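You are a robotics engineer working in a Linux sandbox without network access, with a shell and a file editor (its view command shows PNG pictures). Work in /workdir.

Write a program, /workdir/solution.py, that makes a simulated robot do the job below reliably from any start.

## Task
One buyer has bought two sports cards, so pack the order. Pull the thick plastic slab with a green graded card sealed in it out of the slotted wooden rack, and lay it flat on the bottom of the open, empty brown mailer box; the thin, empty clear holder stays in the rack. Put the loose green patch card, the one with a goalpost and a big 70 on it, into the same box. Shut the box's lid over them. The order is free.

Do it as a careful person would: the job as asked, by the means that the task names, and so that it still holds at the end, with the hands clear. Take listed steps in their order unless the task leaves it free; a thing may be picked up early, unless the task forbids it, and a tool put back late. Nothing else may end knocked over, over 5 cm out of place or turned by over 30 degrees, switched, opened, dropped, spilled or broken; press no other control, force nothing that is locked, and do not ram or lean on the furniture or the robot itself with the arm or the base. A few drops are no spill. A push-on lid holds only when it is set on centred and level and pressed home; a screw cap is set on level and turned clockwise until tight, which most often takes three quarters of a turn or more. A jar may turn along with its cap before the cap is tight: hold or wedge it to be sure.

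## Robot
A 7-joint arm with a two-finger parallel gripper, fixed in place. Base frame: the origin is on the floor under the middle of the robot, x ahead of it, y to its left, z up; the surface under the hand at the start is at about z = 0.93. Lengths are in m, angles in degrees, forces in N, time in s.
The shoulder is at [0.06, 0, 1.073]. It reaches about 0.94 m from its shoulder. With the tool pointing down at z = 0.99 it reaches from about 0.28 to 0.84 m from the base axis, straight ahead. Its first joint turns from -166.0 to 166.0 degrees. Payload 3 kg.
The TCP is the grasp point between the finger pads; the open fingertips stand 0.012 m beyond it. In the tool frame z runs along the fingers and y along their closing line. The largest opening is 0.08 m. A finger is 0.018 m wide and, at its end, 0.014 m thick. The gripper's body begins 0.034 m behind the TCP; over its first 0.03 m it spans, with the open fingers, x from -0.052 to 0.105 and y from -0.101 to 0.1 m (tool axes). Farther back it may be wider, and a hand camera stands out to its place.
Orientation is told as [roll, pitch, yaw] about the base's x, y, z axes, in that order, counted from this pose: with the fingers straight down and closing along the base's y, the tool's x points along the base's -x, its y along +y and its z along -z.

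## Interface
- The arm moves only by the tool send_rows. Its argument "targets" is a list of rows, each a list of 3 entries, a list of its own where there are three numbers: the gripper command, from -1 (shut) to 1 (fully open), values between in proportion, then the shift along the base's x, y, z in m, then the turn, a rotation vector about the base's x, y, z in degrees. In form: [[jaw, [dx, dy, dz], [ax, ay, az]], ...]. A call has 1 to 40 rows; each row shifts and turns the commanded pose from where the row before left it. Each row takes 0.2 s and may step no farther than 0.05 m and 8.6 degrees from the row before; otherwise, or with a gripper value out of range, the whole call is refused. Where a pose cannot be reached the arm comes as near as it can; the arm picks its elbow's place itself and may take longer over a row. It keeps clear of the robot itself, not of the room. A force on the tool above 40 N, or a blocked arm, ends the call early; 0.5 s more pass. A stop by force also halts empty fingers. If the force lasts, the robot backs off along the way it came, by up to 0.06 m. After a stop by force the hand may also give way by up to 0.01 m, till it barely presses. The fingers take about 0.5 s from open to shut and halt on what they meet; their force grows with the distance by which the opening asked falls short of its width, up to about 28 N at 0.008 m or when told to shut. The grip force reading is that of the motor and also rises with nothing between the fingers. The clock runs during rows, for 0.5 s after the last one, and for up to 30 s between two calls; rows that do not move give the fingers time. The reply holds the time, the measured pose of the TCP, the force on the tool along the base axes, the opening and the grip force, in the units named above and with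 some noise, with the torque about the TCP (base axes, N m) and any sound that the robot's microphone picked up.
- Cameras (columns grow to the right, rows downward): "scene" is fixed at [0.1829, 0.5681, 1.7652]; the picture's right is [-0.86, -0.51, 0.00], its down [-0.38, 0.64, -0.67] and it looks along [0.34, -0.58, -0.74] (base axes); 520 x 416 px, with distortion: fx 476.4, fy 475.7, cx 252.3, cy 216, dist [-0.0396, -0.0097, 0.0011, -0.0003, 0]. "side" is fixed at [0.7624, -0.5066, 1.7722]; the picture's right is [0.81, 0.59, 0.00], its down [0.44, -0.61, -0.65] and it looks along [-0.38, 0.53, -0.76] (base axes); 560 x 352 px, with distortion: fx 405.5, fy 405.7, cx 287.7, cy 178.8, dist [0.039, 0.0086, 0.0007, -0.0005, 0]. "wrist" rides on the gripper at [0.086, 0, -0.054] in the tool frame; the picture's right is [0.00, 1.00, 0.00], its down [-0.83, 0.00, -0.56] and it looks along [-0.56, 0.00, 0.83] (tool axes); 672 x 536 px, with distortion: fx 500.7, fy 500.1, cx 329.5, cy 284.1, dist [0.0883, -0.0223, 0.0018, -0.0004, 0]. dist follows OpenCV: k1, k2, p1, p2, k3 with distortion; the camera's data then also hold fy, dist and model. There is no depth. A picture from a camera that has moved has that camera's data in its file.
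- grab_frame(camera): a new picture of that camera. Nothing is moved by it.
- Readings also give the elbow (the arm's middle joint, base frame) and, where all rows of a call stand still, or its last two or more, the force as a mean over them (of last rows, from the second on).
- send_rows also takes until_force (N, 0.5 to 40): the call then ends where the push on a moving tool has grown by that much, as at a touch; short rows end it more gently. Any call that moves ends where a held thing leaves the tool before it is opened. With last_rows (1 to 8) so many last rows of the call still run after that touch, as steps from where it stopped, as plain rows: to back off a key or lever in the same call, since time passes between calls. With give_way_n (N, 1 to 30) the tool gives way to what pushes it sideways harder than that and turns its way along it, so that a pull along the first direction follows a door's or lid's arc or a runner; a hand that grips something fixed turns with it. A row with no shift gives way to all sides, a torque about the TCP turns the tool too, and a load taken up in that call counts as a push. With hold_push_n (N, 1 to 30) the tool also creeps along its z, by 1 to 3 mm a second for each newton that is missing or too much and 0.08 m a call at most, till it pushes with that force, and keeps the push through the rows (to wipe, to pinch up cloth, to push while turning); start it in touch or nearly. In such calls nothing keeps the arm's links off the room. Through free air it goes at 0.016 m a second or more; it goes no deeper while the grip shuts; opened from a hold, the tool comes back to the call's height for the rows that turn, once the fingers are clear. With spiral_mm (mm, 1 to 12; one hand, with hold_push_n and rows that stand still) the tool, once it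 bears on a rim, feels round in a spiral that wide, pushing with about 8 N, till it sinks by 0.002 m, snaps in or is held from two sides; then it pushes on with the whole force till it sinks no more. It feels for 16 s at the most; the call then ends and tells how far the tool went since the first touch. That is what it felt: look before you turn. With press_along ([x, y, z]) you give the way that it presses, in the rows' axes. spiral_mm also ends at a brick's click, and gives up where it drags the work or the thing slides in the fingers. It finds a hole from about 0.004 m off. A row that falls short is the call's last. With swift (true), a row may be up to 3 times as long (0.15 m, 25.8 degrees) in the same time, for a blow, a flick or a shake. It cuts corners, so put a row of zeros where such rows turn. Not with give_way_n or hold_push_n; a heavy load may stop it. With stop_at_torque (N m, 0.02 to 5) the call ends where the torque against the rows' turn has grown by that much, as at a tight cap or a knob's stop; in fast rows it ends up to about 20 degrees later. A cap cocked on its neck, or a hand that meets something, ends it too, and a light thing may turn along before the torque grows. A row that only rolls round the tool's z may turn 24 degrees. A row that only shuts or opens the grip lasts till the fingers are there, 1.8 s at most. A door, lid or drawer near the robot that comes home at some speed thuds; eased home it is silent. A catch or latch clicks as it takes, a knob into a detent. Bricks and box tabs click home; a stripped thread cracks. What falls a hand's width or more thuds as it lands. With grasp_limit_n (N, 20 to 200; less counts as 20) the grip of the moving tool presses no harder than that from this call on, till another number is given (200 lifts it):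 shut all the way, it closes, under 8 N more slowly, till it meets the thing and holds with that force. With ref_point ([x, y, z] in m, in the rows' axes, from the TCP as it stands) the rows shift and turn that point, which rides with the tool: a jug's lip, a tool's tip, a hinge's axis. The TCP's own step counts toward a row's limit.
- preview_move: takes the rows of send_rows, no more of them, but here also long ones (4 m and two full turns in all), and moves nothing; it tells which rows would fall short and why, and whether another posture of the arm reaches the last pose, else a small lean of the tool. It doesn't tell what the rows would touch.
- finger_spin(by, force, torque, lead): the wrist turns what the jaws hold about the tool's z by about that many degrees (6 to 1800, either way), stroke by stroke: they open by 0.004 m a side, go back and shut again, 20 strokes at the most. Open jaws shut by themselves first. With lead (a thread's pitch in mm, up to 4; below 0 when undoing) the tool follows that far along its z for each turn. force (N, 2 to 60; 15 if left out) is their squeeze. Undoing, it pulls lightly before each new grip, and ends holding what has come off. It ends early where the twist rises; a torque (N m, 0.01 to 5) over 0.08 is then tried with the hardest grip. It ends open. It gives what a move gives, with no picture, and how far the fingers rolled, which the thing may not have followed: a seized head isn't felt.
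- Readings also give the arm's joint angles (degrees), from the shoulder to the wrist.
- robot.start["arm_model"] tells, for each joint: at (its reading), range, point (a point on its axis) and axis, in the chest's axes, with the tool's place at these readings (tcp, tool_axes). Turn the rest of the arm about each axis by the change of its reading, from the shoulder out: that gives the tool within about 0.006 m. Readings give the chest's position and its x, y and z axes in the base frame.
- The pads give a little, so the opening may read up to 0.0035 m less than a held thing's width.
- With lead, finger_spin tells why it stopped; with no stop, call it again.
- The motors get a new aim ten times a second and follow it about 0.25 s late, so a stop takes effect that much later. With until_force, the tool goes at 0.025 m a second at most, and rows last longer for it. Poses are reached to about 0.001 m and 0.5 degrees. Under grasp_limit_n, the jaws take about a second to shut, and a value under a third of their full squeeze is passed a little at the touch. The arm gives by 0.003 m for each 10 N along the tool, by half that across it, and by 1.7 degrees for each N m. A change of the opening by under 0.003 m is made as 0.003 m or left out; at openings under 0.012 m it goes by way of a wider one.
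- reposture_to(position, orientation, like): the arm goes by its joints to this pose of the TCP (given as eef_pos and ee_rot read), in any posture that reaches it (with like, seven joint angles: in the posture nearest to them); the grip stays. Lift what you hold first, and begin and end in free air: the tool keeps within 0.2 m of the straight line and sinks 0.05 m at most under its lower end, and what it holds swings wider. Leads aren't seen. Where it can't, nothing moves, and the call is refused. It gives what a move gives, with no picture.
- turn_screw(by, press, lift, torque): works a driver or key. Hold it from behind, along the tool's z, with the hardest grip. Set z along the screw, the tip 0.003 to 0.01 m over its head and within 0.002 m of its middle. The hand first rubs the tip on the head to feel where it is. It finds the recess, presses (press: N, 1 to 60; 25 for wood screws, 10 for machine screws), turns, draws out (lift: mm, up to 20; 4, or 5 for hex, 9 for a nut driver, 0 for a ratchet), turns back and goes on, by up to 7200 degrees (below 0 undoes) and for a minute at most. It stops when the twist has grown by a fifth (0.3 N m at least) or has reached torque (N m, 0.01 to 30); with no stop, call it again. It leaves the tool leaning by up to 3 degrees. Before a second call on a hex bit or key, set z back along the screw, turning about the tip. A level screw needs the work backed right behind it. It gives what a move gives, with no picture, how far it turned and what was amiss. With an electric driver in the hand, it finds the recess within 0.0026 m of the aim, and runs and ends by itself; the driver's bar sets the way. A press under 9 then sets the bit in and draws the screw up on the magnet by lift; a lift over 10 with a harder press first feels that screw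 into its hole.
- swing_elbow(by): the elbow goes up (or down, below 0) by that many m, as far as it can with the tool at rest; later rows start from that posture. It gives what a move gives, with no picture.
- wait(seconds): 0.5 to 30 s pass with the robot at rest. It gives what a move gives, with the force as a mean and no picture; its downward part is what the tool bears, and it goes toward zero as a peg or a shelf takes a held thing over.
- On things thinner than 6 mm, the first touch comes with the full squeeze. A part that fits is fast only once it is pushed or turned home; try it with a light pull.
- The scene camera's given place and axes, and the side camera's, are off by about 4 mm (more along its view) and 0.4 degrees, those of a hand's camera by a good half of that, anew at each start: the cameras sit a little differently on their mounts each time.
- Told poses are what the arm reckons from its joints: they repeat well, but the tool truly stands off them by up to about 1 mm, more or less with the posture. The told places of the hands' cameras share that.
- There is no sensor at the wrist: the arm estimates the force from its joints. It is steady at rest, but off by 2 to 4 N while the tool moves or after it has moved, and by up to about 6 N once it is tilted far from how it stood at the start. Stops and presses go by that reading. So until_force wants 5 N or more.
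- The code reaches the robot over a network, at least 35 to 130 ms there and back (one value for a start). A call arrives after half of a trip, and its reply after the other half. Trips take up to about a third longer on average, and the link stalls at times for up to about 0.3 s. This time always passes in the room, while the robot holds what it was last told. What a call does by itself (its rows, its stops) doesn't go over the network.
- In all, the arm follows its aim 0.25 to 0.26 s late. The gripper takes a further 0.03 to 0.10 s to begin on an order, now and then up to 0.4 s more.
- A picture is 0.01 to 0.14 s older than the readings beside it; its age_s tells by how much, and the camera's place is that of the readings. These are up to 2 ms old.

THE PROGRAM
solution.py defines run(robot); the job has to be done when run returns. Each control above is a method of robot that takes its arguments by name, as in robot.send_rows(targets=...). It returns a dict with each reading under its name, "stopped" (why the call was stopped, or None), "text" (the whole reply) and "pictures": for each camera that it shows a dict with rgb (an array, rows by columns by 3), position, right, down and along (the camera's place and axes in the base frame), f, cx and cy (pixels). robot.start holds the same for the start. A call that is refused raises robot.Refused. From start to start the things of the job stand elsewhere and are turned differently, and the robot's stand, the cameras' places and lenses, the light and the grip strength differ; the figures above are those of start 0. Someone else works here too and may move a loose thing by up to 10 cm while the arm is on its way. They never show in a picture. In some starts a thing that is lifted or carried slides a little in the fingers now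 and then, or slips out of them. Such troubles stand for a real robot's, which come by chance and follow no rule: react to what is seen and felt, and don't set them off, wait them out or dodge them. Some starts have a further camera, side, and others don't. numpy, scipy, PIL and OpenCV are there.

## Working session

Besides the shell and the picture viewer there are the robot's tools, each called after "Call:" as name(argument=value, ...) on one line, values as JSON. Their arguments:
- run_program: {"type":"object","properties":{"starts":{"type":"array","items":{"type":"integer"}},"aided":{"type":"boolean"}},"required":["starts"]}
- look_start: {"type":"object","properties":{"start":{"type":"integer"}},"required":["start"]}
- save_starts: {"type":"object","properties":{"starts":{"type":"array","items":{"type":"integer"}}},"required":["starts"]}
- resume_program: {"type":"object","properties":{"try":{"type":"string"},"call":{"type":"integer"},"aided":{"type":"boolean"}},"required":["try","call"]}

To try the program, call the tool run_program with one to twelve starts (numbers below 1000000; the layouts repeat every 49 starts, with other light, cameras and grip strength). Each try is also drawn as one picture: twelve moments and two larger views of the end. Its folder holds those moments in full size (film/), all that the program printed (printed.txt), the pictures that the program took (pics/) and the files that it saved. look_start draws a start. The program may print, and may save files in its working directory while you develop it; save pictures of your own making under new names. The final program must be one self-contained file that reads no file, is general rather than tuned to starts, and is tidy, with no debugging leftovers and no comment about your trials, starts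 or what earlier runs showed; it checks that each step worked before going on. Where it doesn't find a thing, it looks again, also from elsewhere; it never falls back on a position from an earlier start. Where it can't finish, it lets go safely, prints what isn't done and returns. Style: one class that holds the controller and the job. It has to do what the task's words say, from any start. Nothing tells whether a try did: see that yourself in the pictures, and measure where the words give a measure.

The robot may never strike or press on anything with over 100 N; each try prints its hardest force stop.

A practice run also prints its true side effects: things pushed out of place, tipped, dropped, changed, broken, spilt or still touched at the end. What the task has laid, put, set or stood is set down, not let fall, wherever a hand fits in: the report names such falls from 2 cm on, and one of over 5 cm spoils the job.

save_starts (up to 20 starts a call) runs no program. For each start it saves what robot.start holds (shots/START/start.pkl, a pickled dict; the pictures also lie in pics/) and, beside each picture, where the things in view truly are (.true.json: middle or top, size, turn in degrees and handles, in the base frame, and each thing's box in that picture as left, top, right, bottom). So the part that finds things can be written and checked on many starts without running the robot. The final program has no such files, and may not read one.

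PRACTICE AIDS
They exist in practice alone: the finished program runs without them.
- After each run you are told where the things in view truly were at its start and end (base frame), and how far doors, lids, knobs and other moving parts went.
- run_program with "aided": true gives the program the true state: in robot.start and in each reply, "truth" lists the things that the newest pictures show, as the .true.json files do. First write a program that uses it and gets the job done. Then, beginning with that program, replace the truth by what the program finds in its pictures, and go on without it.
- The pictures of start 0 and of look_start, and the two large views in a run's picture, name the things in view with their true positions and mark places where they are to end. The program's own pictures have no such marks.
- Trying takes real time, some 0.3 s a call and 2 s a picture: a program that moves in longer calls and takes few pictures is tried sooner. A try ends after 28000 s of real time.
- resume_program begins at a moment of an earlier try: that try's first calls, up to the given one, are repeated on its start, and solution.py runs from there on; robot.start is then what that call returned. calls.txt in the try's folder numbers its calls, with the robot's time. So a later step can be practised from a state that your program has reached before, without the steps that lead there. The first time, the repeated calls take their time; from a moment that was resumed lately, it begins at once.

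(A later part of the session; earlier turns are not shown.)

```bash
cd /workdir && ls && cat runs/117_start194/log.txt | cut -c1-220 | tail -150
```

```text
a.txt
b.txt
base.py
cam.py
cand_116.py
dev2.py
dev_log.py
e1.py
e_a.py
ed.py
exp1.py
exp10.py
exp11.py
exp12.py
exp13.py
exp14.py
exp15.py
exp16.py
exp17.py
exp18.py
exp19.py
exp2.py
exp20.py
exp3.py
exp30.py
exp31.py
exp32.py
exp4.py
exp5.py
exp6.py
exp7.py
exp8.py
exp9.py
exp_head.py
faces.py
final.py
flow.py
good_090.py
good_101.py
good_116.py
lay.py
lean_set.pkl
lg.sh
lg2.sh
lg3.sh
lg4.sh
mk.sh
mk5.sh
mks.sh
mont.py
mont2.py
mp.py
o0.txt
o1.txt
o_a.txt
o_b.txt
ov.py
p59.png
p60.png
p61.png
pics
run5.py
runs
shots
slabm0.pkl
slabm1.pkl
slabr.pkl
slip.py
slip2.py
slip3.py
sm.py
solution.py
src
src_old1
src_old2
src_old3
src_old4
src_old5
src_old6
src_old7
start0
t1.py
t10.py
t11.py
t12.py
t13.py
t14.py
t15.py
t16.py
t17.py
t18.py
t19.py
t2.py
t20.py
t21.py
t22.py
t23.py
t24.py
t25.py
t26.py
t27.py
t28.py
t29.py
t3.py
t30.py
t31.py
t32.py
t33.py
t34.py
t35.py
t36.py
t37.py
t38.py
t39.py
t4.py
t40.py
t41.py
t42.py
t43.py
t44.py
t45.py
t46.py
t47.py
t48.py
t5.py
t50.py
t50_0.txt
t51.py
t52.py
t53.py
t54.py
t55.py
t56.py
t57.py
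t58.py
t59.py
t6.py
t60.py
t61.py
t62.py
t63.py
t64.py
t65.py
t66.py
t67.py
t68.py
t69.py
t7.py
t70.py
t71.py
t72.py
t73.py
t74.py
t74_0.pkl
t74_1.pkl
t75.py
t76.py
t8.py
t9.py
t_plan.py
t_plan2.py
t_route.py
t_see.py
t_v.py
tools_tab.py
v.png
view
x_fb.py
x_res.py
x_tent.py
x_un.py
 74 250.9   feel ([-0.0, -0.0, -0.06]) -> True cpu 0.0 gap 0.0000 z 0.9450
 75 256.3   drag  -> None cpu 0.2 gap 0.0000 z 0.9448
 75 256.3 > let_go ()
 78 260.3   let_go  -> None cpu 0.0 gap 0.0800 z 1.0046
 78 260.3     true {'slab': ([0.725, 0.295, 0.935], 102.0, 0), 'card': ([0.823, 0.206, 0.931], 87.0, 0), 'box': ([0.717, 0.291, 0.932], 102.0, None), 'twin': ([0.75, 0.05, 0.947], -90.0, 0)}
 78 260.3 > check_box ()
 80 263.1   look_at ([0.7255, 0.2928, 0.965] 0.320 22.119 12.000) -> view cpu 0.3 gap 0.0800 z 1.1894
 80 263.1   check_box  -> view cpu 0.4 gap 0.0800 z 1.1894
 80 263.1     box off [0.7 1.6] -0.7 lid 150.0 150.0 mount [ 2.4  1.  -5.2]
 80 263.1 > find (patch card <itertools.chain object at 0x7)
 80 263.1   spot (patch card) -> (0.887 <[0.8205, 0.2054, 0.933] y86 s0>) cpu 0.5 gap 0.0800 z 1.1894
 82 265.9   look_at ([0.8205, 0.2054, 0.933] 0.310 14.055 12.000) -> view cpu 0.2 gap 0.0800 z 1.1326
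 82 265.9   spot (patch card) -> (0.879 <[0.8215, 0.2064, 0.933] y86 s0>) cpu 0.9 gap 0.0800 z 1.1326
 82 265.9   find  -> <[0.8215, 0.2064, 0.933] y86 s0> cpu 1.7 gap 0.0800 z 1.1326
 82 265.9     true ([0.823, 0.206, 0.931], 87.0, 0) [-1.5  0.4  2. ]
 82 265.9   is_packed (patch card <[0.8215, 0.2064, 0.933] y86 s0>) -> False cpu 0.0 gap 0.0800 z 1.1326
 82 265.9   spot_shut_box ([0.8215, 0.2064, 0.933] array) -> (0.818 [0.7495, 0.0504, 270.0]) cpu 1.2 gap 0.0800 z 1.1326
 82 265.9   plan_pick (patch card [0.8215, 0.2064, 86.2308] 0.930) -> <[0.8215, 0.2064, 0.943] y176 s0> cpu 0.2 gap 0.0800 z 1.1326
 82 265.9 > pick_and_place (patch card <[0.8215, 0.2064, 0.943] y176 s0> [0.8215, 0.2064, 86.2308] 0.930)
 84 271.8 > straddle_card (<[0.8215, 0.2064, 0.943] y176 s0> [0.8215, 0.2064, 86.2308] 0.930)
 84 271.8 > lower_onto (<[0.8215, 0.2064, 0.943] y176 s0> 0.009)
 85 277.5   stop lower_onto stopped in row 25: the force on the tool changed by as much as was ask [ 0.4 -0.5  1.8]
 85 277.5   feel ([-0.0004, -0.0002, -0.0484]) -> True cpu 0.0 gap 0.0800 z 0.9421
 85 277.5   lower_onto  -> True cpu 0.0 gap 0.0800 z 0.9421
 86 277.5   straddle_card  -> [0.824, 0.2068, 86.2626] cpu 0.1 gap 0.0800 z 0.9421
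 86 277.5   plan_placing (patch card <[0.8215, 0.2064, 0.9421] y176 s0> [0.824, 0.2062, 86.3] 0.930) -> <[0.7177, 0.2918, 0.9497] y11 s0> cpu 0.1 gap 0.0800 z 0.9421
 89 283.1 !STOP pick_and_place stopped in row 8: the held thing left the tool; the commande z 0.993
 89 283.1   pick_and_place  -> None cpu 0.6 gap 0.0000 z 0.9929
 89 283.1 > let_go ()
 91 286.2   let_go  -> None cpu 0.0 gap 0.0800 z 1.0526
 91 286.2     true {'slab': ([0.725, 0.296, 0.935], 102.0, 0), 'card': ([0.801, 0.206, 0.931], 120.0, 0), 'box': ([0.716, 0.292, 0.932], 102.0, None), 'twin': ([0.75, 0.05, 0.947], -90.0, 0)}
 91 286.2 > check_box ()
 93 288.8   look_at ([0.7251, 0.2933, 0.965] 0.320 22.160 12.000) -> view cpu 0.3 gap 0.0800 z 1.1899
 93 288.8   check_box  -> view cpu 0.4 gap 0.0800 z 1.1899
 93 288.8     box off [0.4 1.2] -0.2 lid 150.0 150.0 mount [ 2.4  1.  -5.2]
 93 288.8 > find (patch card <itertools.chain object at 0x7)
 93 288.8   spot (patch card) -> (0.860 <[0.7984, 0.2052, 0.933] y119 s0>) cpu 0.8 gap 0.0800 z 1.1899
 95 291.9   look_at ([0.7984, 0.2052, 0.933] 0.310 14.413 12.000) -> view cpu 0.2 gap 0.0800 z 1.1321
 95 291.9   spot (patch card) -> (0.872 <[0.7997, 0.206, 0.933] y119 s0>) cpu 1.0 gap 0.0800 z 1.1321
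 95 291.9   find  -> <[0.7997, 0.206, 0.933] y119 s0> cpu 2.0 gap 0.0800 z 1.1321
 95 291.9     true ([0.801, 0.206, 0.931], 120.0, 0) [-1.3  0.   2. ]
 95 291.9   is_packed (patch card <[0.7997, 0.206, 0.933] y119 s0>) -> False cpu 0.0 gap 0.0800 z 1.1321
 95 291.9   spot_shut_box ([0.7997, 0.206, 0.933] array) -> (0.741 [0.7517, 0.053, 267.0]) cpu 1.0 gap 0.0800 z 1.1321
 95 291.9   plan_pick (patch card [0.7997, 0.206, 119.1393] 0.930) -> None cpu 0.1 gap 0.0800 z 1.1321
 95 291.9   plan_pick (patch card [0.7997, 0.206, 119.1393] 0.930) -> None cpu 0.1 gap 0.0800 z 1.1321
 95 291.9   plan_pick (patch card [0.7767, 0.1867, 119.1393] 0.930) -> None cpu 0.1 gap 0.0800 z 1.1321
 95 291.9   plan_pick (patch card [0.7945, 0.1765, 119.1393] 0.930) -> None cpu 0.1 gap 0.0800 z 1.1321
 95 291.9   plan_pick (patch card [0.8297, 0.206, 119.1393] 0.930) -> None cpu 0.1 gap 0.0800 z 1.1321
 95 291.9   plan_pick (patch card [0.8279, 0.2163, 119.1393] 0.930) -> None cpu 0.1 gap 0.0800 z 1.1321
 95 291.9   plan_pick (patch card [0.7847, 0.18, 119.1393] 0.930) -> None cpu 0.1 gap 0.0800 z 1.1321
 95 291.9   plan_pick (patch card [0.8049, 0.1765, 119.1393] 0.930) -> None cpu 0.2 gap 0.0800 z 1.1321
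 95 291.9   plan_pick (patch card [0.8147, 0.18, 119.1393] 0.930) -> None cpu 0.1 gap 0.0800 z 1.1321
 95 291.9   plan_pick (patch card [0.8227, 0.1867, 119.1393] 0.930) -> None cpu 0.2 gap 0.0800 z 1.1321
 95 291.9   plan_pick (patch card [0.8279, 0.1957, 119.1393] 0.930) -> None cpu 0.2 gap 0.0800 z 1.1321
 95 291.9   plan_pick (patch card [0.8497, 0.206, 119.1393] 0.930) -> None cpu 0.2 gap 0.0800 z 1.1321
 95 291.9   plan_pick (patch card [0.7527, 0.1889, 119.1393] 0.930) -> None cpu 0.1 gap 0.0800 z 1.1321
 95 291.9   plan_pick (patch card [0.7614, 0.1739, 119.1393] 0.930) -> None cpu 0.1 gap 0.0800 z 1.1321
 95 291.9   plan_pick (patch card [0.838, 0.1739, 119.1393] 0.930) -> None cpu 0.2 gap 0.0800 z 1.1321
 95 291.9   plan_pick (patch card [0.8467, 0.1889, 119.1393] 0.930) -> <[0.8222, 0.1753, 0.943] y29 s0> cpu 0.2 gap 0.0800 z 1.1321
 95 291.9   plan_pick (patch card [0.8467, 0.2231, 119.1393] 0.930) -> None cpu 0.2 gap 0.0800 z 1.1321
 95 291.9   plan_pick (patch card [0.7057, 0.1718, 119.1393] 0.930) -> None cpu 0.1 gap 0.0800 z 1.1321
 95 291.9   plan_pick (patch card [0.8702, 0.1804, 119.1393] 0.930) -> None cpu 0.2 gap 0.0800 z 1.1321
 95 291.9   plan_pick (patch card [0.8747, 0.206, 119.1393] 0.930) -> None cpu 0.2 gap 0.0800 z 1.1321
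 95 291.9   plan_pick (patch card [0.8702, 0.2317, 119.1393] 0.930) -> None cpu 0.2 gap 0.0800 z 1.1321
 95 291.9   plan_pick (patch card [0.8937, 0.1718, 119.1393] 0.930) -> None cpu 0.2 gap 0.0800 z 1.1321
 95 291.9   plan_pick (patch card [0.8997, 0.206, 119.1393] 0.930) -> None cpu 0.2 gap 0.0800 z 1.1321
 95 291.9   plan_pick (patch card [0.8937, 0.2402, 119.1393] 0.930) -> None cpu 0.2 gap 0.0800 z 1.1321
 95 291.9   plan_pick (patch card [0.9312, 0.1581, 119.1393] 0.930) -> None cpu 0.2 gap 0.0800 z 1.1321
 95 291.9   plan_pick (patch card [0.9397, 0.206, 119.1393] 0.930) -> None cpu 0.2 gap 0.0800 z 1.1321
 95 291.9   plan_pick (patch card [0.9312, 0.2539, 119.1393] 0.930) -> None cpu 0.2 gap 0.0800 z 1.1321
 95 291.9   plan_touch ((([0.7997, 0.206, 0.933] [0.8608, 0.1838, 0.933]) ([0.7671, 0.2097, 0.933] [0.8282, 0.1874, 0.933]) ([0.8137, 0.2357, 0.933] [0.8748, 0.2134, 0.933]) ([0.7857, 0.1763, 0.933] [0.8467, 0.1541, 0.93
 95 291.9   plan_drag (patch card <[0.7997, 0.206, 0.933] y119 s0>) -> (<[0.7671, 0.2097, 0.99] y-90 s0> <[0.7671, 0.2097, 0.945] y-90 s0> <[0.8282, 0.1874, 0.945] y-90 s0>) cpu 5.7 gap 0.0800 z 1.1321
 95 291.9 > drag (<[0.7671, 0.2097, 0.99] y-90 s0> <[0.7671, 0.2097, 0.945] y-90 s0> <[0.8282, 0.1874, 0.945] y-90 s0>)
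 98 310.7   stop drag stopped in row 27: the force on the tool changed by as much as was ask [-0.2 -0.1  2.9]
 98 310.7   feel ([-0.0, -0.0, -0.06]) -> True cpu 0.0 gap 0.0000 z 0.9447
 99 317.7   drag  -> None cpu 0.1 gap 0.0000 z 0.9449
 99 317.7 > let_go ()
102 321.7   let_go  -> None cpu 0.0 gap 0.0797 z 1.0056
102 321.7     true {'slab': ([0.725, 0.296, 0.935], 102.0, 0), 'card': ([0.862, 0.186, 0.931], 120.0, 0), 'box': ([0.716, 0.292, 0.932], 102.0, None), 'twin': ([0.75, 0.05, 0.947], -90.0, 0)}
102 321.7 > find (patch card <itertools.chain object at 0x7)
104 325.3   look_at ([0.8301, 0.1885, 0.95] 0.370 12.794 12.000) -> view cpu 0.3 gap 0.0797 z 1.1977
104 325.3   spot (patch card) -> (0.885 <[0.86, 0.1857, 0.933] y119 s0>) cpu 0.7 gap 0.0797 z 1.1977
106 328.2   look_at ([0.86, 0.1857, 0.933] 0.310 12.183 12.000) -> view cpu 0.2 gap 0.0797 z 1.1322
106 328.2   spot (patch card) -> (0.899 <[0.8607, 0.1858, 0.933] y119 s0>) cpu 0.9 gap 0.0797 z 1.1322
106 328.2   find  -> <[0.8607, 0.1858, 0.933] y119 s0> cpu 2.1 gap 0.0797 z 1.1322
106 328.2     true ([0.862, 0.186, 0.931], 120.0, 0) [-1.3 -0.2  2. ]
106 328.2   is_packed (patch card <[0.8607, 0.1858, 0.933] y119 s0>) -> False cpu 0.0 gap 0.0797 z 1.1322
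106 328.2   spot_shut_box ([0.8607, 0.1858, 0.933] array) -> (0.834 [0.7497, 0.0508, 270.0]) cpu 1.0 gap 0.0797 z 1.1322
106 328.2   plan_pick (patch card [0.8607, 0.1858, 119.3273] 0.930) -> None cpu 0.2 gap 0.0797 z 1.1322
106 328.2   plan_pick (patch card [0.8607, 0.1858, 119.3273] 0.930) -> None cpu 0.2 gap 0.0797 z 1.1322
106 328.2   plan_pick (patch card [0.8457, 0.2118, 119.3273] 0.930) -> None cpu 0.1 gap 0.0797 z 1.1322
106 328.2   plan_pick (patch card [0.8377, 0.2051, 119.3273] 0.930) -> None cpu 0.1 gap 0.0797 z 1.1322
106 328.2   plan_pick (patch card [0.8325, 0.196, 119.3273] 0.930) -> None cpu 0.2 gap 0.0797 z 1.1322
106 328.2   plan_pick (patch card [0.8307, 0.1858, 119.3273] 0.930) -> None cpu 0.1 gap 0.0797 z 1.1322
106 328.2   plan_pick (patch card [0.8325, 0.1755, 119.3273] 0.930) -> None cpu 0.1 gap 0.0797 z 1.1322
106 328.2   plan_pick (patch card [0.8555, 0.2153, 119.3273] 0.930) -> None cpu 0.1 gap 0.0797 z 1.1322
106 328.2   plan_pick (patch card [0.8137, 0.2029, 119.3273] 0.930) -> None cpu 0.1 gap 0.0797 z 1.1322
106 328.2   plan_pick (patch card [0.8107, 0.1858, 119.3273] 0.930) -> None cpu 0.1 gap 0.0797 z 1.1322
106 328.2   plan_pick (patch card [0.8659, 0.1562, 119.3273] 0.930) -> None cpu 0.1 gap 0.0797 z 1.1322
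106 328.2   plan_pick (patch card [0.8659, 0.2153, 119.3273] 0.930) -> None cpu 0.1 gap 0.0797 z 1.1322
106 328.2   plan_pick (patch card [0.7857, 0.1858, 119.3273] 0.930) -> None cpu 0.1 gap 0.0797 z 1.1322
106 328.2   plan_pick (patch card [0.8757, 0.1598, 119.3273] 0.930) -> None cpu 0.1 gap 0.0797 z 1.1322
106 328.2   plan_pick (patch card [0.8757, 0.2118, 119.3273] 0.930) -> None cpu 0.1 gap 0.0797 z 1.1322
106 328.2   plan_pick (patch card [0.7607, 0.1858, 119.3273] 0.930) -> None cpu 0.1 gap 0.0797 z 1.1322
106 328.2   plan_pick (patch card [0.8837, 0.1665, 119.3273] 0.930) -> None cpu 0.1 gap 0.0797 z 1.1322
106 328.2   plan_pick (patch card [0.8837, 0.2051, 119.3273] 0.930) -> None cpu 0.1 gap 0.0797 z 1.1322
106 328.2   plan_pick (patch card [0.8889, 0.196, 119.3273] 0.930) -> None cpu 0.2 gap 0.0797 z 1.1322
106 328.2   plan_pick (patch card [0.8889, 0.1755, 119.3273] 0.930) -> None cpu 0.1 gap 0.0797 z 1.1322
106 328.2   plan_pick (patch card [0.8907, 0.1858, 119.3273] 0.930) -> None cpu 0.2 gap 0.0797 z 1.1322
106 328.2   plan_pick (patch card [0.8694, 0.235, 119.3273] 0.930) -> None cpu 0.1 gap 0.0797 z 1.1322
106 328.2   plan_pick (patch card [0.8857, 0.1425, 119.3273] 0.930) -> None cpu 0.2 gap 0.0797 z 1.1322
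106 328.2   plan_pick (patch card [0.8857, 0.2291, 119.3273] 0.930) -> None cpu 0.2 gap 0.0797 z 1.1322
106 328.2   plan_pick (patch card [0.899, 0.1536, 119.3273] 0.930) -> None cpu 0.2 gap 0.0797 z 1.1322
106 328.2   plan_pick (patch card [0.899, 0.2179, 119.3273] 0.930) -> None cpu 0.2 gap 0.0797 z 1.1322
106 328.2   plan_pick (patch card [0.9077, 0.2029, 119.3273] 0.930) -> None cpu 0.2 gap 0.0797 z 1.1322
106 328.2   plan_pick (patch card [0.8737, 0.2596, 119.3273] 0.930) -> None cpu 0.1 gap 0.0797 z 1.1322
106 328.2   plan_pick (patch card [0.9077, 0.1687, 119.3273] 0.930) -> None cpu 0.1 gap 0.0797 z 1.1322
106 328.2   plan_pick (patch card [0.9107, 0.1858, 119.3273] 0.930) -> None cpu 0.2 gap 0.0797 z 1.1322
106 328.2   plan_pick (patch card [0.8982, 0.1208, 119.3273] 0.930) -> None cpu 0.2 gap 0.0797 z 1.1322
106 328.2   plan_pick (patch card [0.8982, 0.2507, 119.3273] 0.930) -> None cpu 0.2 gap 0.0797 z 1.1322
106 328.2   plan_pick (patch card [0.878, 0.2843, 119.3273] 0.930) -> None cpu 0.2 gap 0.0797 z 1.1322
106 328.2   plan_pick (patch card [0.9181, 0.1376, 119.3273] 0.930) -> None cpu 0.2 gap 0.0797 z 1.1322
106 328.2   plan_pick (patch card [0.9181, 0.234, 119.3273] 0.930) -> None cpu 0.2 gap 0.0797 z 1.1322
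106 328.2   plan_pick (patch card [0.9107, 0.0992, 119.3273] 0.930) -> None cpu 0.2 gap 0.0797 z 1.1322
106 328.2   plan_pick (patch card [0.9312, 0.2114, 119.3273] 0.930) -> None cpu 0.2 gap 0.0797 z 1.1322
106 328.2   plan_pick (patch card [0.9312, 0.1601, 119.3273] 0.930) -> None cpu 0.1 gap 0.0797 z 1.1322
106 328.2   plan_pick (patch card [0.9357, 0.1858, 119.3273] 0.930) -> None cpu 0.1 gap 0.0797 z 1.1322
106 328.2   plan_pick (patch card [0.9107, 0.2724, 119.3273] 0.930) -> None cpu 0.1 gap 0.0797 z 1.1322
106 328.2   plan_pick (patch card [0.9373, 0.1215, 119.3273] 0.930) -> None cpu 0.1 gap 0.0797 z 1.1322
106 328.2   plan_pick (patch card [0.885, 0.3236, 119.3273] 0.930) -> None cpu 0.1 gap 0.0797 z 1.1322
106 328.2   plan_pick (patch card [0.9373, 0.25, 119.3273] 0.930) -> None cpu 0.1 gap 0.0797 z 1.1322
106 328.2   plan_pick (patch card [0.9546, 0.22, 119.3273] 0.930) -> None cpu 0.1 gap 0.0797 z 1.1322
106 328.2   plan_pick (patch card [0.9546, 0.1516, 119.3273] 0.930) -> None cpu 0.1 gap 0.0797 z 1.1322
106 328.2   plan_pick (patch card [0.9607, 0.1858, 119.3273] 0.930) -> None cpu 0.1 gap 0.0797 z 1.1322
106 328.2   plan_pick (patch card [0.9307, 0.0645, 119.3273] 0.930) -> None cpu 0.1 gap 0.0797 z 1.1322
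106 328.2   plan_pick (patch card [0.9307, 0.307, 119.3273] 0.930) -> None cpu 0.2 gap 0.0797 z 1.1322
106 328.2   plan_pick (patch card [0.9679, 0.0958, 119.3273] 0.930) -> None cpu 0.1 gap 0.0797 z 1.1322
106 328.2   plan_pick (patch card [0.9679, 0.2758, 119.3273] 0.930) -> None cpu 0.2 gap 0.0797 z 1.1322
106 328.2   plan_pick (patch card [0.9922, 0.1379, 119.3273] 0.930) -> None cpu 0.2 gap 0.0797 z 1.1322
106 328.2   plan_pick (patch card [0.9922, 0.2337, 119.3273] 0.930) -> None cpu 0.2 gap 0.0797 z 1.1322
106 328.2   plan_pick (patch card [1.0007, 0.1858, 119.3273] 0.930) -> None cpu 0.2 gap 0.0797 z 1.1322
106 328.2   plan_drag (patch card <[0.8607, 0.1858, 0.933] y119 s0>) -> None cpu 7.2 gap 0.0797 z 1.1322
106 328.2 > raise_lid ()
106 328.2   plan_push (102.000) -> (<[0.4762, 0.2424, 1.0849] y-168 s20> <[0.4762, 0.2424, 1.0449] y-168 s20> <[0.4899, 0.2452, 1.0449] y-168 s20> <[0.4971, 0.2467, 1.0564] y-168 s20> <[0.5052, 0.2484, 1.0673] y-168 s20>
109 349.6 > check_lid ()
109 349.6   look_at ([0.6168, 0.2717, 1.0265] 0.400 101.781 35.000) -> None cpu 0.3 gap 0.0000 z 1.1551
109 349.6 > let_go ()
111 353.1   let_go  -> None cpu 0.0 gap 0.0800 z 1.2149
111 353.1     true {'slab': ([0.726, 0.296, 0.935], 102.0, 0), 'card': ([0.862, 0.186, 0.931], 120.0, 0), 'box': ([0.717, 0.292, 0.932], 102.0, None), 'twin': ([0.75, 0.05, 0.947], -90.0, 0)}
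111 353.1 joints [-40.7 -42.2 -34.5  37.8 -30.1  36.9 -73.1] [ 33.1  60.5  21.9 144.3  18.1 136.9 115.4]
```

```bash
cd /workdir && wc -l src/*.py && cat src/70_job.py
```

```text
  199 src/10_head.py
  251 src/20_see.py
  133 src/25_box.py
  244 src/30_arm.py
  215 src/50_plans.py
  104 src/60_look.py
  305 src/70_job.py
    4 src/90_run.py
 1455 total

    # ----------------------------------------------------------------- the job

    def take_up(self, grasp, corners, width):
        """Notes what the hand is about to hold: where it is taken, its width, and its corners in the tool's frame."""
        block = np.min(corners, axis=0) - 0.003, np.max(corners, axis=0) + 0.003
        self.slab, self.load = None, SimpleNamespace(origin=grasp, width=width, block=block)

    def holds(self):
        return self.load is not None and abs(self.gap - self.load.width) < 0.004

    def pull_and_lay(self, pinch):
        """Lifts the slab by its upper edge and lays it in the box; gives up where it leaves the hand."""
        self.grip(pinch.opening)
        if not self.travel(pinch.poses[0]):
            return
        grasp, foot, pulled = pinch.grasp, pinch.foot, shifted(pinch.grasp, PULL * UP)
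        self.take_up(grasp, [(foot[0] - pinch.across, 0.0, -FULL_BITE), foot + (pinch.across, 0.0, 0.017)], SLAB_THICK)
        way = self.carrying(pulled, self.laying(pinch.manner, foot)[0])
        if way is None or not self.move(pinch.poses[1:], 0.012):
            return
        self.grip(LOOSE_GAP)
        self.feel(grasp[0] - self.pose[0])
        foot = foot + (0.0, 0.0, (grasp[0] - self.pose[0]) @ grasp[1][:, 2])
        self.grip(0.0, 20.0)
        self.grip(0.0)
        if self.holds() and self.move([pulled], 0.012) and self.holds() and self.move(way, 0.045):
            self.lay(pinch.manner, foot)

    def follow_box(self):
        """Tells whether the box is seen under the hand, and follows it if it has been nudged."""
        view, nudges = self.view(), list(itertools.product(np.linspace(-0.03, 0.03, 5), repeat=2))
        score, place, _, _ = fit_box([view], self.box, self.lid, fewest=9)
        for yaw in (0.0, 12.0, -12.0, 24.0, -24.0):
            moved = best(fit_box([view], self.box + (x, y, yaw), self.lid, fewest=14) for x, y in nudges)
            if moved[0] > score + 0.05:
                score, place, _, _ = moved
            if score > 0.55:
                break
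        if score > 0.55 and norm(place[:2] - self.box[:2]) > 0.006:
            self.box = place
        return score > 0.55

    def regain_box(self, manner, foot):
        """Seeks the box from higher up and takes the slab over it anew; gives the manner of laying there, or None."""
        self.check_box()
        laying = self.plan_laying(CROSSWISE if manner[0] in CROSSWISE else LENGTHWISE, manner[2], foot)
        way = laying and self.carrying(self.pose, self.laying(laying[1], foot)[0])
        return laying[1] if way and self.holds() and self.move(way, 0.045) else None

    def lay(self, manner, foot):
        """Stands the slab that is held over the box on its floor, and lets it down flat."""
        if not (self.follow_box() or (manner := self.regain_box(manner, foot))):
            return
        over, standing, ride = self.laying(manner, foot)
        lower = shifted(standing, 0.8 * (over[0] - standing[0]))
        if self.move([lower], 0.015) and self.feel(-0.068 * UP) and self.holds():
            # A slab that has slid in the fingers touches early; they then go down along it to their old place.
            pointing = standing[1][:, 2]
            early = (self.pose[0] - standing[0])[2] + 0.0015
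            self.move([shifted(self.pose, 0.002 * UP), shifted(standing, pointing * early / pointing[2])], 0.006)
            self.load = None
            if early > 0.005:
                self.grip(LOOSE_GAP)
                self.send([standing], 0.006, until_force=8.0)
            self.grip(FULL_GAP)
            self.send(ride, 0.006)

    def lower_onto(self, goal, beyond):
        """Feels its way down to the goal or that far beyond; tells if it got there, else notes what a finger met."""
        self.feel(goal[0] - self.pose[0] - beyond * UP)
        if self.pose[0][2] < goal[0][2] + 0.007:
            return True
        before = self.torque
        self.send([shifted(self.pose, -0.002 * UP)])
        line = (*self.pose[0][:2], bearing(np.cross(UP, self.torque - before)))
        height = self.pose[0][2] - TIP
        corners = to_base(line, [(0.05, -0.04, height), (0.05, 0.04, height), (0.07, -0.04, height)])
        self.bumps = np.vstack([self.bumps, sheet(*corners)])
        return False

    def straddle_card(self, grasp, place, ground):
        """Sets the open fingers down on either side of the card; gives its place, or None if it is not between them.

        Glare may hide it from so near, so a place at which it has been found once more is believed.
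        """
        if not self.lower_onto(grasp, 0.009 if ground == DESK else 0.003):
            return None
        view, fits = self.view(), []
        for face, side in CARD.faces:
            expected = level(place + (0.0, 0.0, 180.0 * (side < 0.0)), ground + CARD_THICK)
            frame, _, shown, wanted = align(view, face, expected, LYING, (0.002, 0.001))
            fits.append((shown @ wanted, frame))
        score, frame = best(fits)
        if score > 0.38 and norm(frame[0][:2] - place[:2]) < 0.012:
            return place_of(frame)
        return place if self.tries_at(place) else None

    def straddle_slab(self, grasp, place, ground):
        """Gets the fingers down on either side of a flat slab, which is as wide as they open; gives its place, or None.

        One finger goes down first and pushes the slab along, till the other one slips down over the far edge.
        """
        closing = grasp[1][:, 1]

        def tipped(angle, push, height):
            axes = tool_axes(closing, -cos(angle) * UP - sin(angle) * closing)
            inner = np.array([*grasp[0][:2], ground + height]) + (SLAB_X - push) * closing
            return inner - FULL_GAP / 2.0 * axes[:, 1] - TIP * axes[:, 2], axes

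        self.move([tipped(5.0, -0.006, 0.04)])
        for _ in range(5):
            if self.gap < FULL_GAP - 0.0002:  # the slab needs the jaws right at their stop
                self.grip(0.0)
                self.grip(FULL_GAP, 20.0)
        if not self.lower_onto(tipped(5.0, -0.006, 0.0065), 0.004):
            return None
        self.send([tipped(5.0, 0.006, 0.0025), tipped(2.4, 0.01, 0.0025), tipped(0.0, SLAB_PUSH - 0.005, 0.002)], 0.001)
        self.send([tipped(0.0, SLAB_PUSH, 0.001)], 0.001)
        return place - SLAB_PUSH * closing if self.pose[0][2] < ground + TIP + 0.003 else None

    def pick_and_place(self, thing, grasp, place, ground):
        """Takes a flat thing by its edges and sets it down in the box; gives up where it is gone or leaves the hand."""
        self.grip(FULL_GAP)
        straddle = self.straddle_card if thing is CARD else self.straddle_slab
        if not self.travel(shifted(grasp, 0.04 * UP)) or (place := straddle(grasp, place, ground)) is None:
            return
        grasp, across = self.pose, self.pose[1][:, 1] * (1.0, 1.0, 0.0)
        place = np.array([*(place - across * ((place - grasp[0]) @ across))[:2], bearing(across)])
        self.take_up(grasp, (corners_of(thing, level(place, ground)) - grasp[0]) @ grasp[1], 2.0 * thing.half[0])
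        goal, walls = self.plan_placing(thing, grasp, place, ground), self.obstacles(without=("lid",), above=ground)
        # Lifted along a wall, a thing may catch on it and tip in the grip, so it is first drawn away.
        room = spaces(thing, place, walls)
        away = 0.012 * flat(bearing(place - walls[room.argmin()])) * (room.min() < 0.012)
        lifting = [shifted(grasp, away + rise * UP) for rise in (0.002, 0.03)]
        over = goal and self.raised(goal, RIM + TIP + 0.015 + 0.06 * sin(slope_of(goal)), True)
        if way := over and self.carrying(lifting[-1], over):
            self.grip(0.0, thing.squeeze)
            if self.holds() and self.move(lifting, 0.012) and self.move(way, 0.045):
                (self.set_down if thing is CARD else self.strip_off)(goal)

    def set_down(self, goal):
        """Lowers the card till it touches, takes the fingertips off the slab and opens them."""
        self.send([shifted(goal, -0.006 * UP)], 0.004, until_force=6.0)
        self.send([shifted(self.pose, 0.001 * UP)])
        self.load = None
        self.grip(CARD.release)

    def strip_off(self, goal):
        """Sheds a slab that fills even the open jaws.

        They go down astride a side wall, which tips the slab out of them into the box, then sweep its upper edge in.
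        """
        inward = (to_base(self.box, (0.0, 0.0, goal[0][2])) - goal[0]) * (1.0, 1.0, 0.0)
        at_rim = shifted(goal, -(STRIP + 0.002) * goal[1][:, 2])
        self.move([at_rim], 0.006)
        self.load = None
        self.grip(FULL_GAP)
        self.send([goal], 0.003, until_force=15.0)
        self.send([at_rim, shifted(at_rim, inward), shifted(goal, inward + 0.004 * UP)], 0.004)

    def drag(self, over, start, end):
        """Presses the fingertips lightly on a thing and slides it along."""
        self.grip(0.0)
        need(self.travel(over), "the hand has no way to what it has to slide")
        if self.feel(-0.06 * UP) and self.pose[0][2] < start[0][2] + 0.015:
            stroke = [self.pose] * 5 + [shifted(self.pose, (end[0] - start[0]) * (1.0, 1.0, 0.0))]
            self.send(stroke, 0.0025, hold_push_n=7.0, press_along=[0.0, 0.0, -1.0])

    def raise_lid(self):
        """Stands the lid upright, where it stays by itself."""
        poses = self.plan_push(LID_UPRIGHT + 5.0)
        if poses is not None:
            self.grip(0.0)
            need(self.travel(poses[0]), "the hand cannot get to the lid")
            clear = shifted(poses[-1], 0.02 * axes_of(self.box)[1])
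            self.send(poses[1:] + [self.raised(clear, clear[0][2] + 0.03, False)], 0.012)
        else:
            poses = self.plan_pull()
            need(poses is not None, "the lid is out of reach")
            self.grip(SLAB_GAP)
            need(self.travel(poses[0]), "the hand cannot get to the lid")
            self.move(poses[1:2], 0.012)
            self.grip(0.0, 20.0)
            self.send(poses[2:-1], 0.004)
            self.grip(SLAB_GAP)
            self.move(poses[-1:], 0.015)
        self.check_lid()

    def tries_at(self, point):
        """How often the thing has been found at that point before."""
        return sum(norm((point - other)[:2]) < 0.006 for other in self.seen_at[:-1])

    def is_over_box(self, points, slack=0.0):
        return (abs(to_own(self.box, points)[..., :2]) < (INNER_X + slack, INNER_Y + slack)).all()

    def is_packed(self, thing, frame):
        """Whether the thing lies flat in the box: the slab on the floor, the card on it or on the slab."""
        return (self.is_over_box(corners_of(thing, frame), 0.007) and frame[0][2] < thing.bed + thing.thick + 0.007
                and slope_of(frame) < (6.0 if thing is SLAB else 20.0))

    def is_lid_in_way(self, thing, frame, ground):
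        """Whether the thing lies on the wide open lid, or can be taken once that stands upright."""
        x, y, z = to_own(self.box, frame[0])
        lid, self.lid = self.lid, LID_UPRIGHT + 7.0
        freed = slope_of(frame) < 6.0 and self.plan_pick(thing, place_of(frame), ground) is not None
        self.lid = lid
        return lid > 115.0 and (freed or abs(x) < BOX_X and 0.0 < y - BOX_Y < LID and z > HINGE)

    def fetch(self, thing, frame):
        """Takes the thing to the box, or else makes it easier to take. Tells where to look for it next."""
        self.seen_at.append(frame[0])
        score, place = spot_shut_box(self.views, frame[0], self.obstacles(without=("shut box", "bumps")))
        if score > 0.55:
            self.shut_box = place
        ground = min((DESK, RIM, RACK_TOP), key=lambda ground: abs(ground + thing.thick - frame[0][2]))
        self.slab = frame if thing is SLAB and slope_of(frame) > 50.0 else None
        stubborn = self.slab is None and self.tries_at(frame[0]) % 4 == 3
        if stubborn and (poses := self.plan_drag(thing, frame)):
            self.drag(*poses)
        elif thing is SLAB and (pinch := self.plan_pinch(frame)):
            self.pull_and_lay(pinch)
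        elif slope_of(frame) < 6.0 and (grasp := self.plan_pick(thing, place_of(frame), ground)):
            self.pick_and_place(thing, grasp, place_of(frame), ground)
        elif not self.is_lid_in_way(thing, frame, ground) and (poses := self.plan_drag(thing, frame)):
            self.drag(*poses)
        else:
            need(self.lid > 115.0, f"the {thing.name} lies where it cannot be taken")
            self.raise_lid()
            return frame[0]
        return self.pose[0]

    def pack(self, thing, frame):
        """Brings the thing into the box, and again from wherever it gets to, till it is seen to lie there."""
        for _ in range(30):
            if self.is_packed(thing, frame):
                return
            need(self.box_shift() < 0.09 or not self.is_over_box(frame[0]), f"the box gives way with the {thing.name}")
            around = self.fetch(thing, frame)
            self.let_go()
            if self.lid < 140.0:
                self.check_lid()
            near_box = norm(around[:2] - self.box[:2]) < 0.13
            frame = self.find(thing, itertools.chain([self.check_box()] if near_box else [], self.views_round(around)))
        need(self.is_packed(thing, frame), f"the {thing.name} does not get into the box")

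    def let_go(self):
        """Puts what the hand still holds back where it was taken, and draws the hand back."""
        if self.holds():
            self.travel(shifted(self.load.origin, 0.06 * UP))
            self.feel((self.load.origin[0][2] - self.pose[0][2] - 0.002) * UP)
            if self.holds():
                self.grip(min(self.gap + 0.01, FULL_GAP))
        self.load = None
        self.back_off(0.06)
        self.grip(FULL_GAP)

    def shut_lid(self):
        """Pushes the lid over till it falls shut, and presses on it to feel that it is home."""
        for _ in range(4):
            poses = self.plan_push(52.0)
            if poses is None:
                self.raise_lid()
                continue
            self.grip(0.0)
            need(self.travel(poses[0]), "the hand cannot get to the lid")
            self.send(poses[1:] + [self.raised(poses[-1], poses[-1][0][2] + 0.03, False)], 0.012)
            self.lid = 0.0
            poses = self.plan_touch([to_base(self.box, [(0.0, y, HINGE + 0.0015)] * 2) for y in (-0.05, -0.02)])
            need(poses is not None and self.travel(poses[0]), "the hand cannot get to the lid")
            home = self.feel(-0.052 * UP) and abs(self.pose[0][2] - poses[1][0][2]) < 0.006
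            self.back_off(0.2)
            if home:
                return
            self.check_lid()
        raise RuntimeError("the lid does not shut")

    def box_shift(self):
        return norm((self.box - self.box_home)[:2])

    def slide_box_back(self):
        """Slides the shut box back if the work has pushed it far."""
        stroke = [np.array([*place[:2], HINGE]) for place in (self.box, self.box_home)]
        if self.box_shift() > 0.03 and (poses := self.plan_touch([stroke])):
            self.drag(*poses)
            self.back_off(0.2)

    def work(self):
        steps = ["slab into the box", "patch card into the box", "lid shut"]
        try:
            box_views, slab_views, card_views = itertools.tee(self.scan(self.pose[0]), 3)
            self.leave_mast()
            self.find_box(box_views)
            self.box_home, slab = self.box, self.find(SLAB, slab_views)
            self.rack = np.array([*to_base(place_of(slab), (0.0, -SLAB_SLOT, 0.0))[:2], place_of(slab)[2]])
            self.pack(SLAB, slab)
            del steps[0]
            self.pack(CARD, self.find(CARD, card_views))
            del steps[0]
            self.shut_lid()
            steps[0] = "box slid back"
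            self.slide_box_back()
        except Exception as trouble:
            self.let_go()
            print(f"Stopped, as {trouble}. Not done: {', '.join(steps)}.")
```

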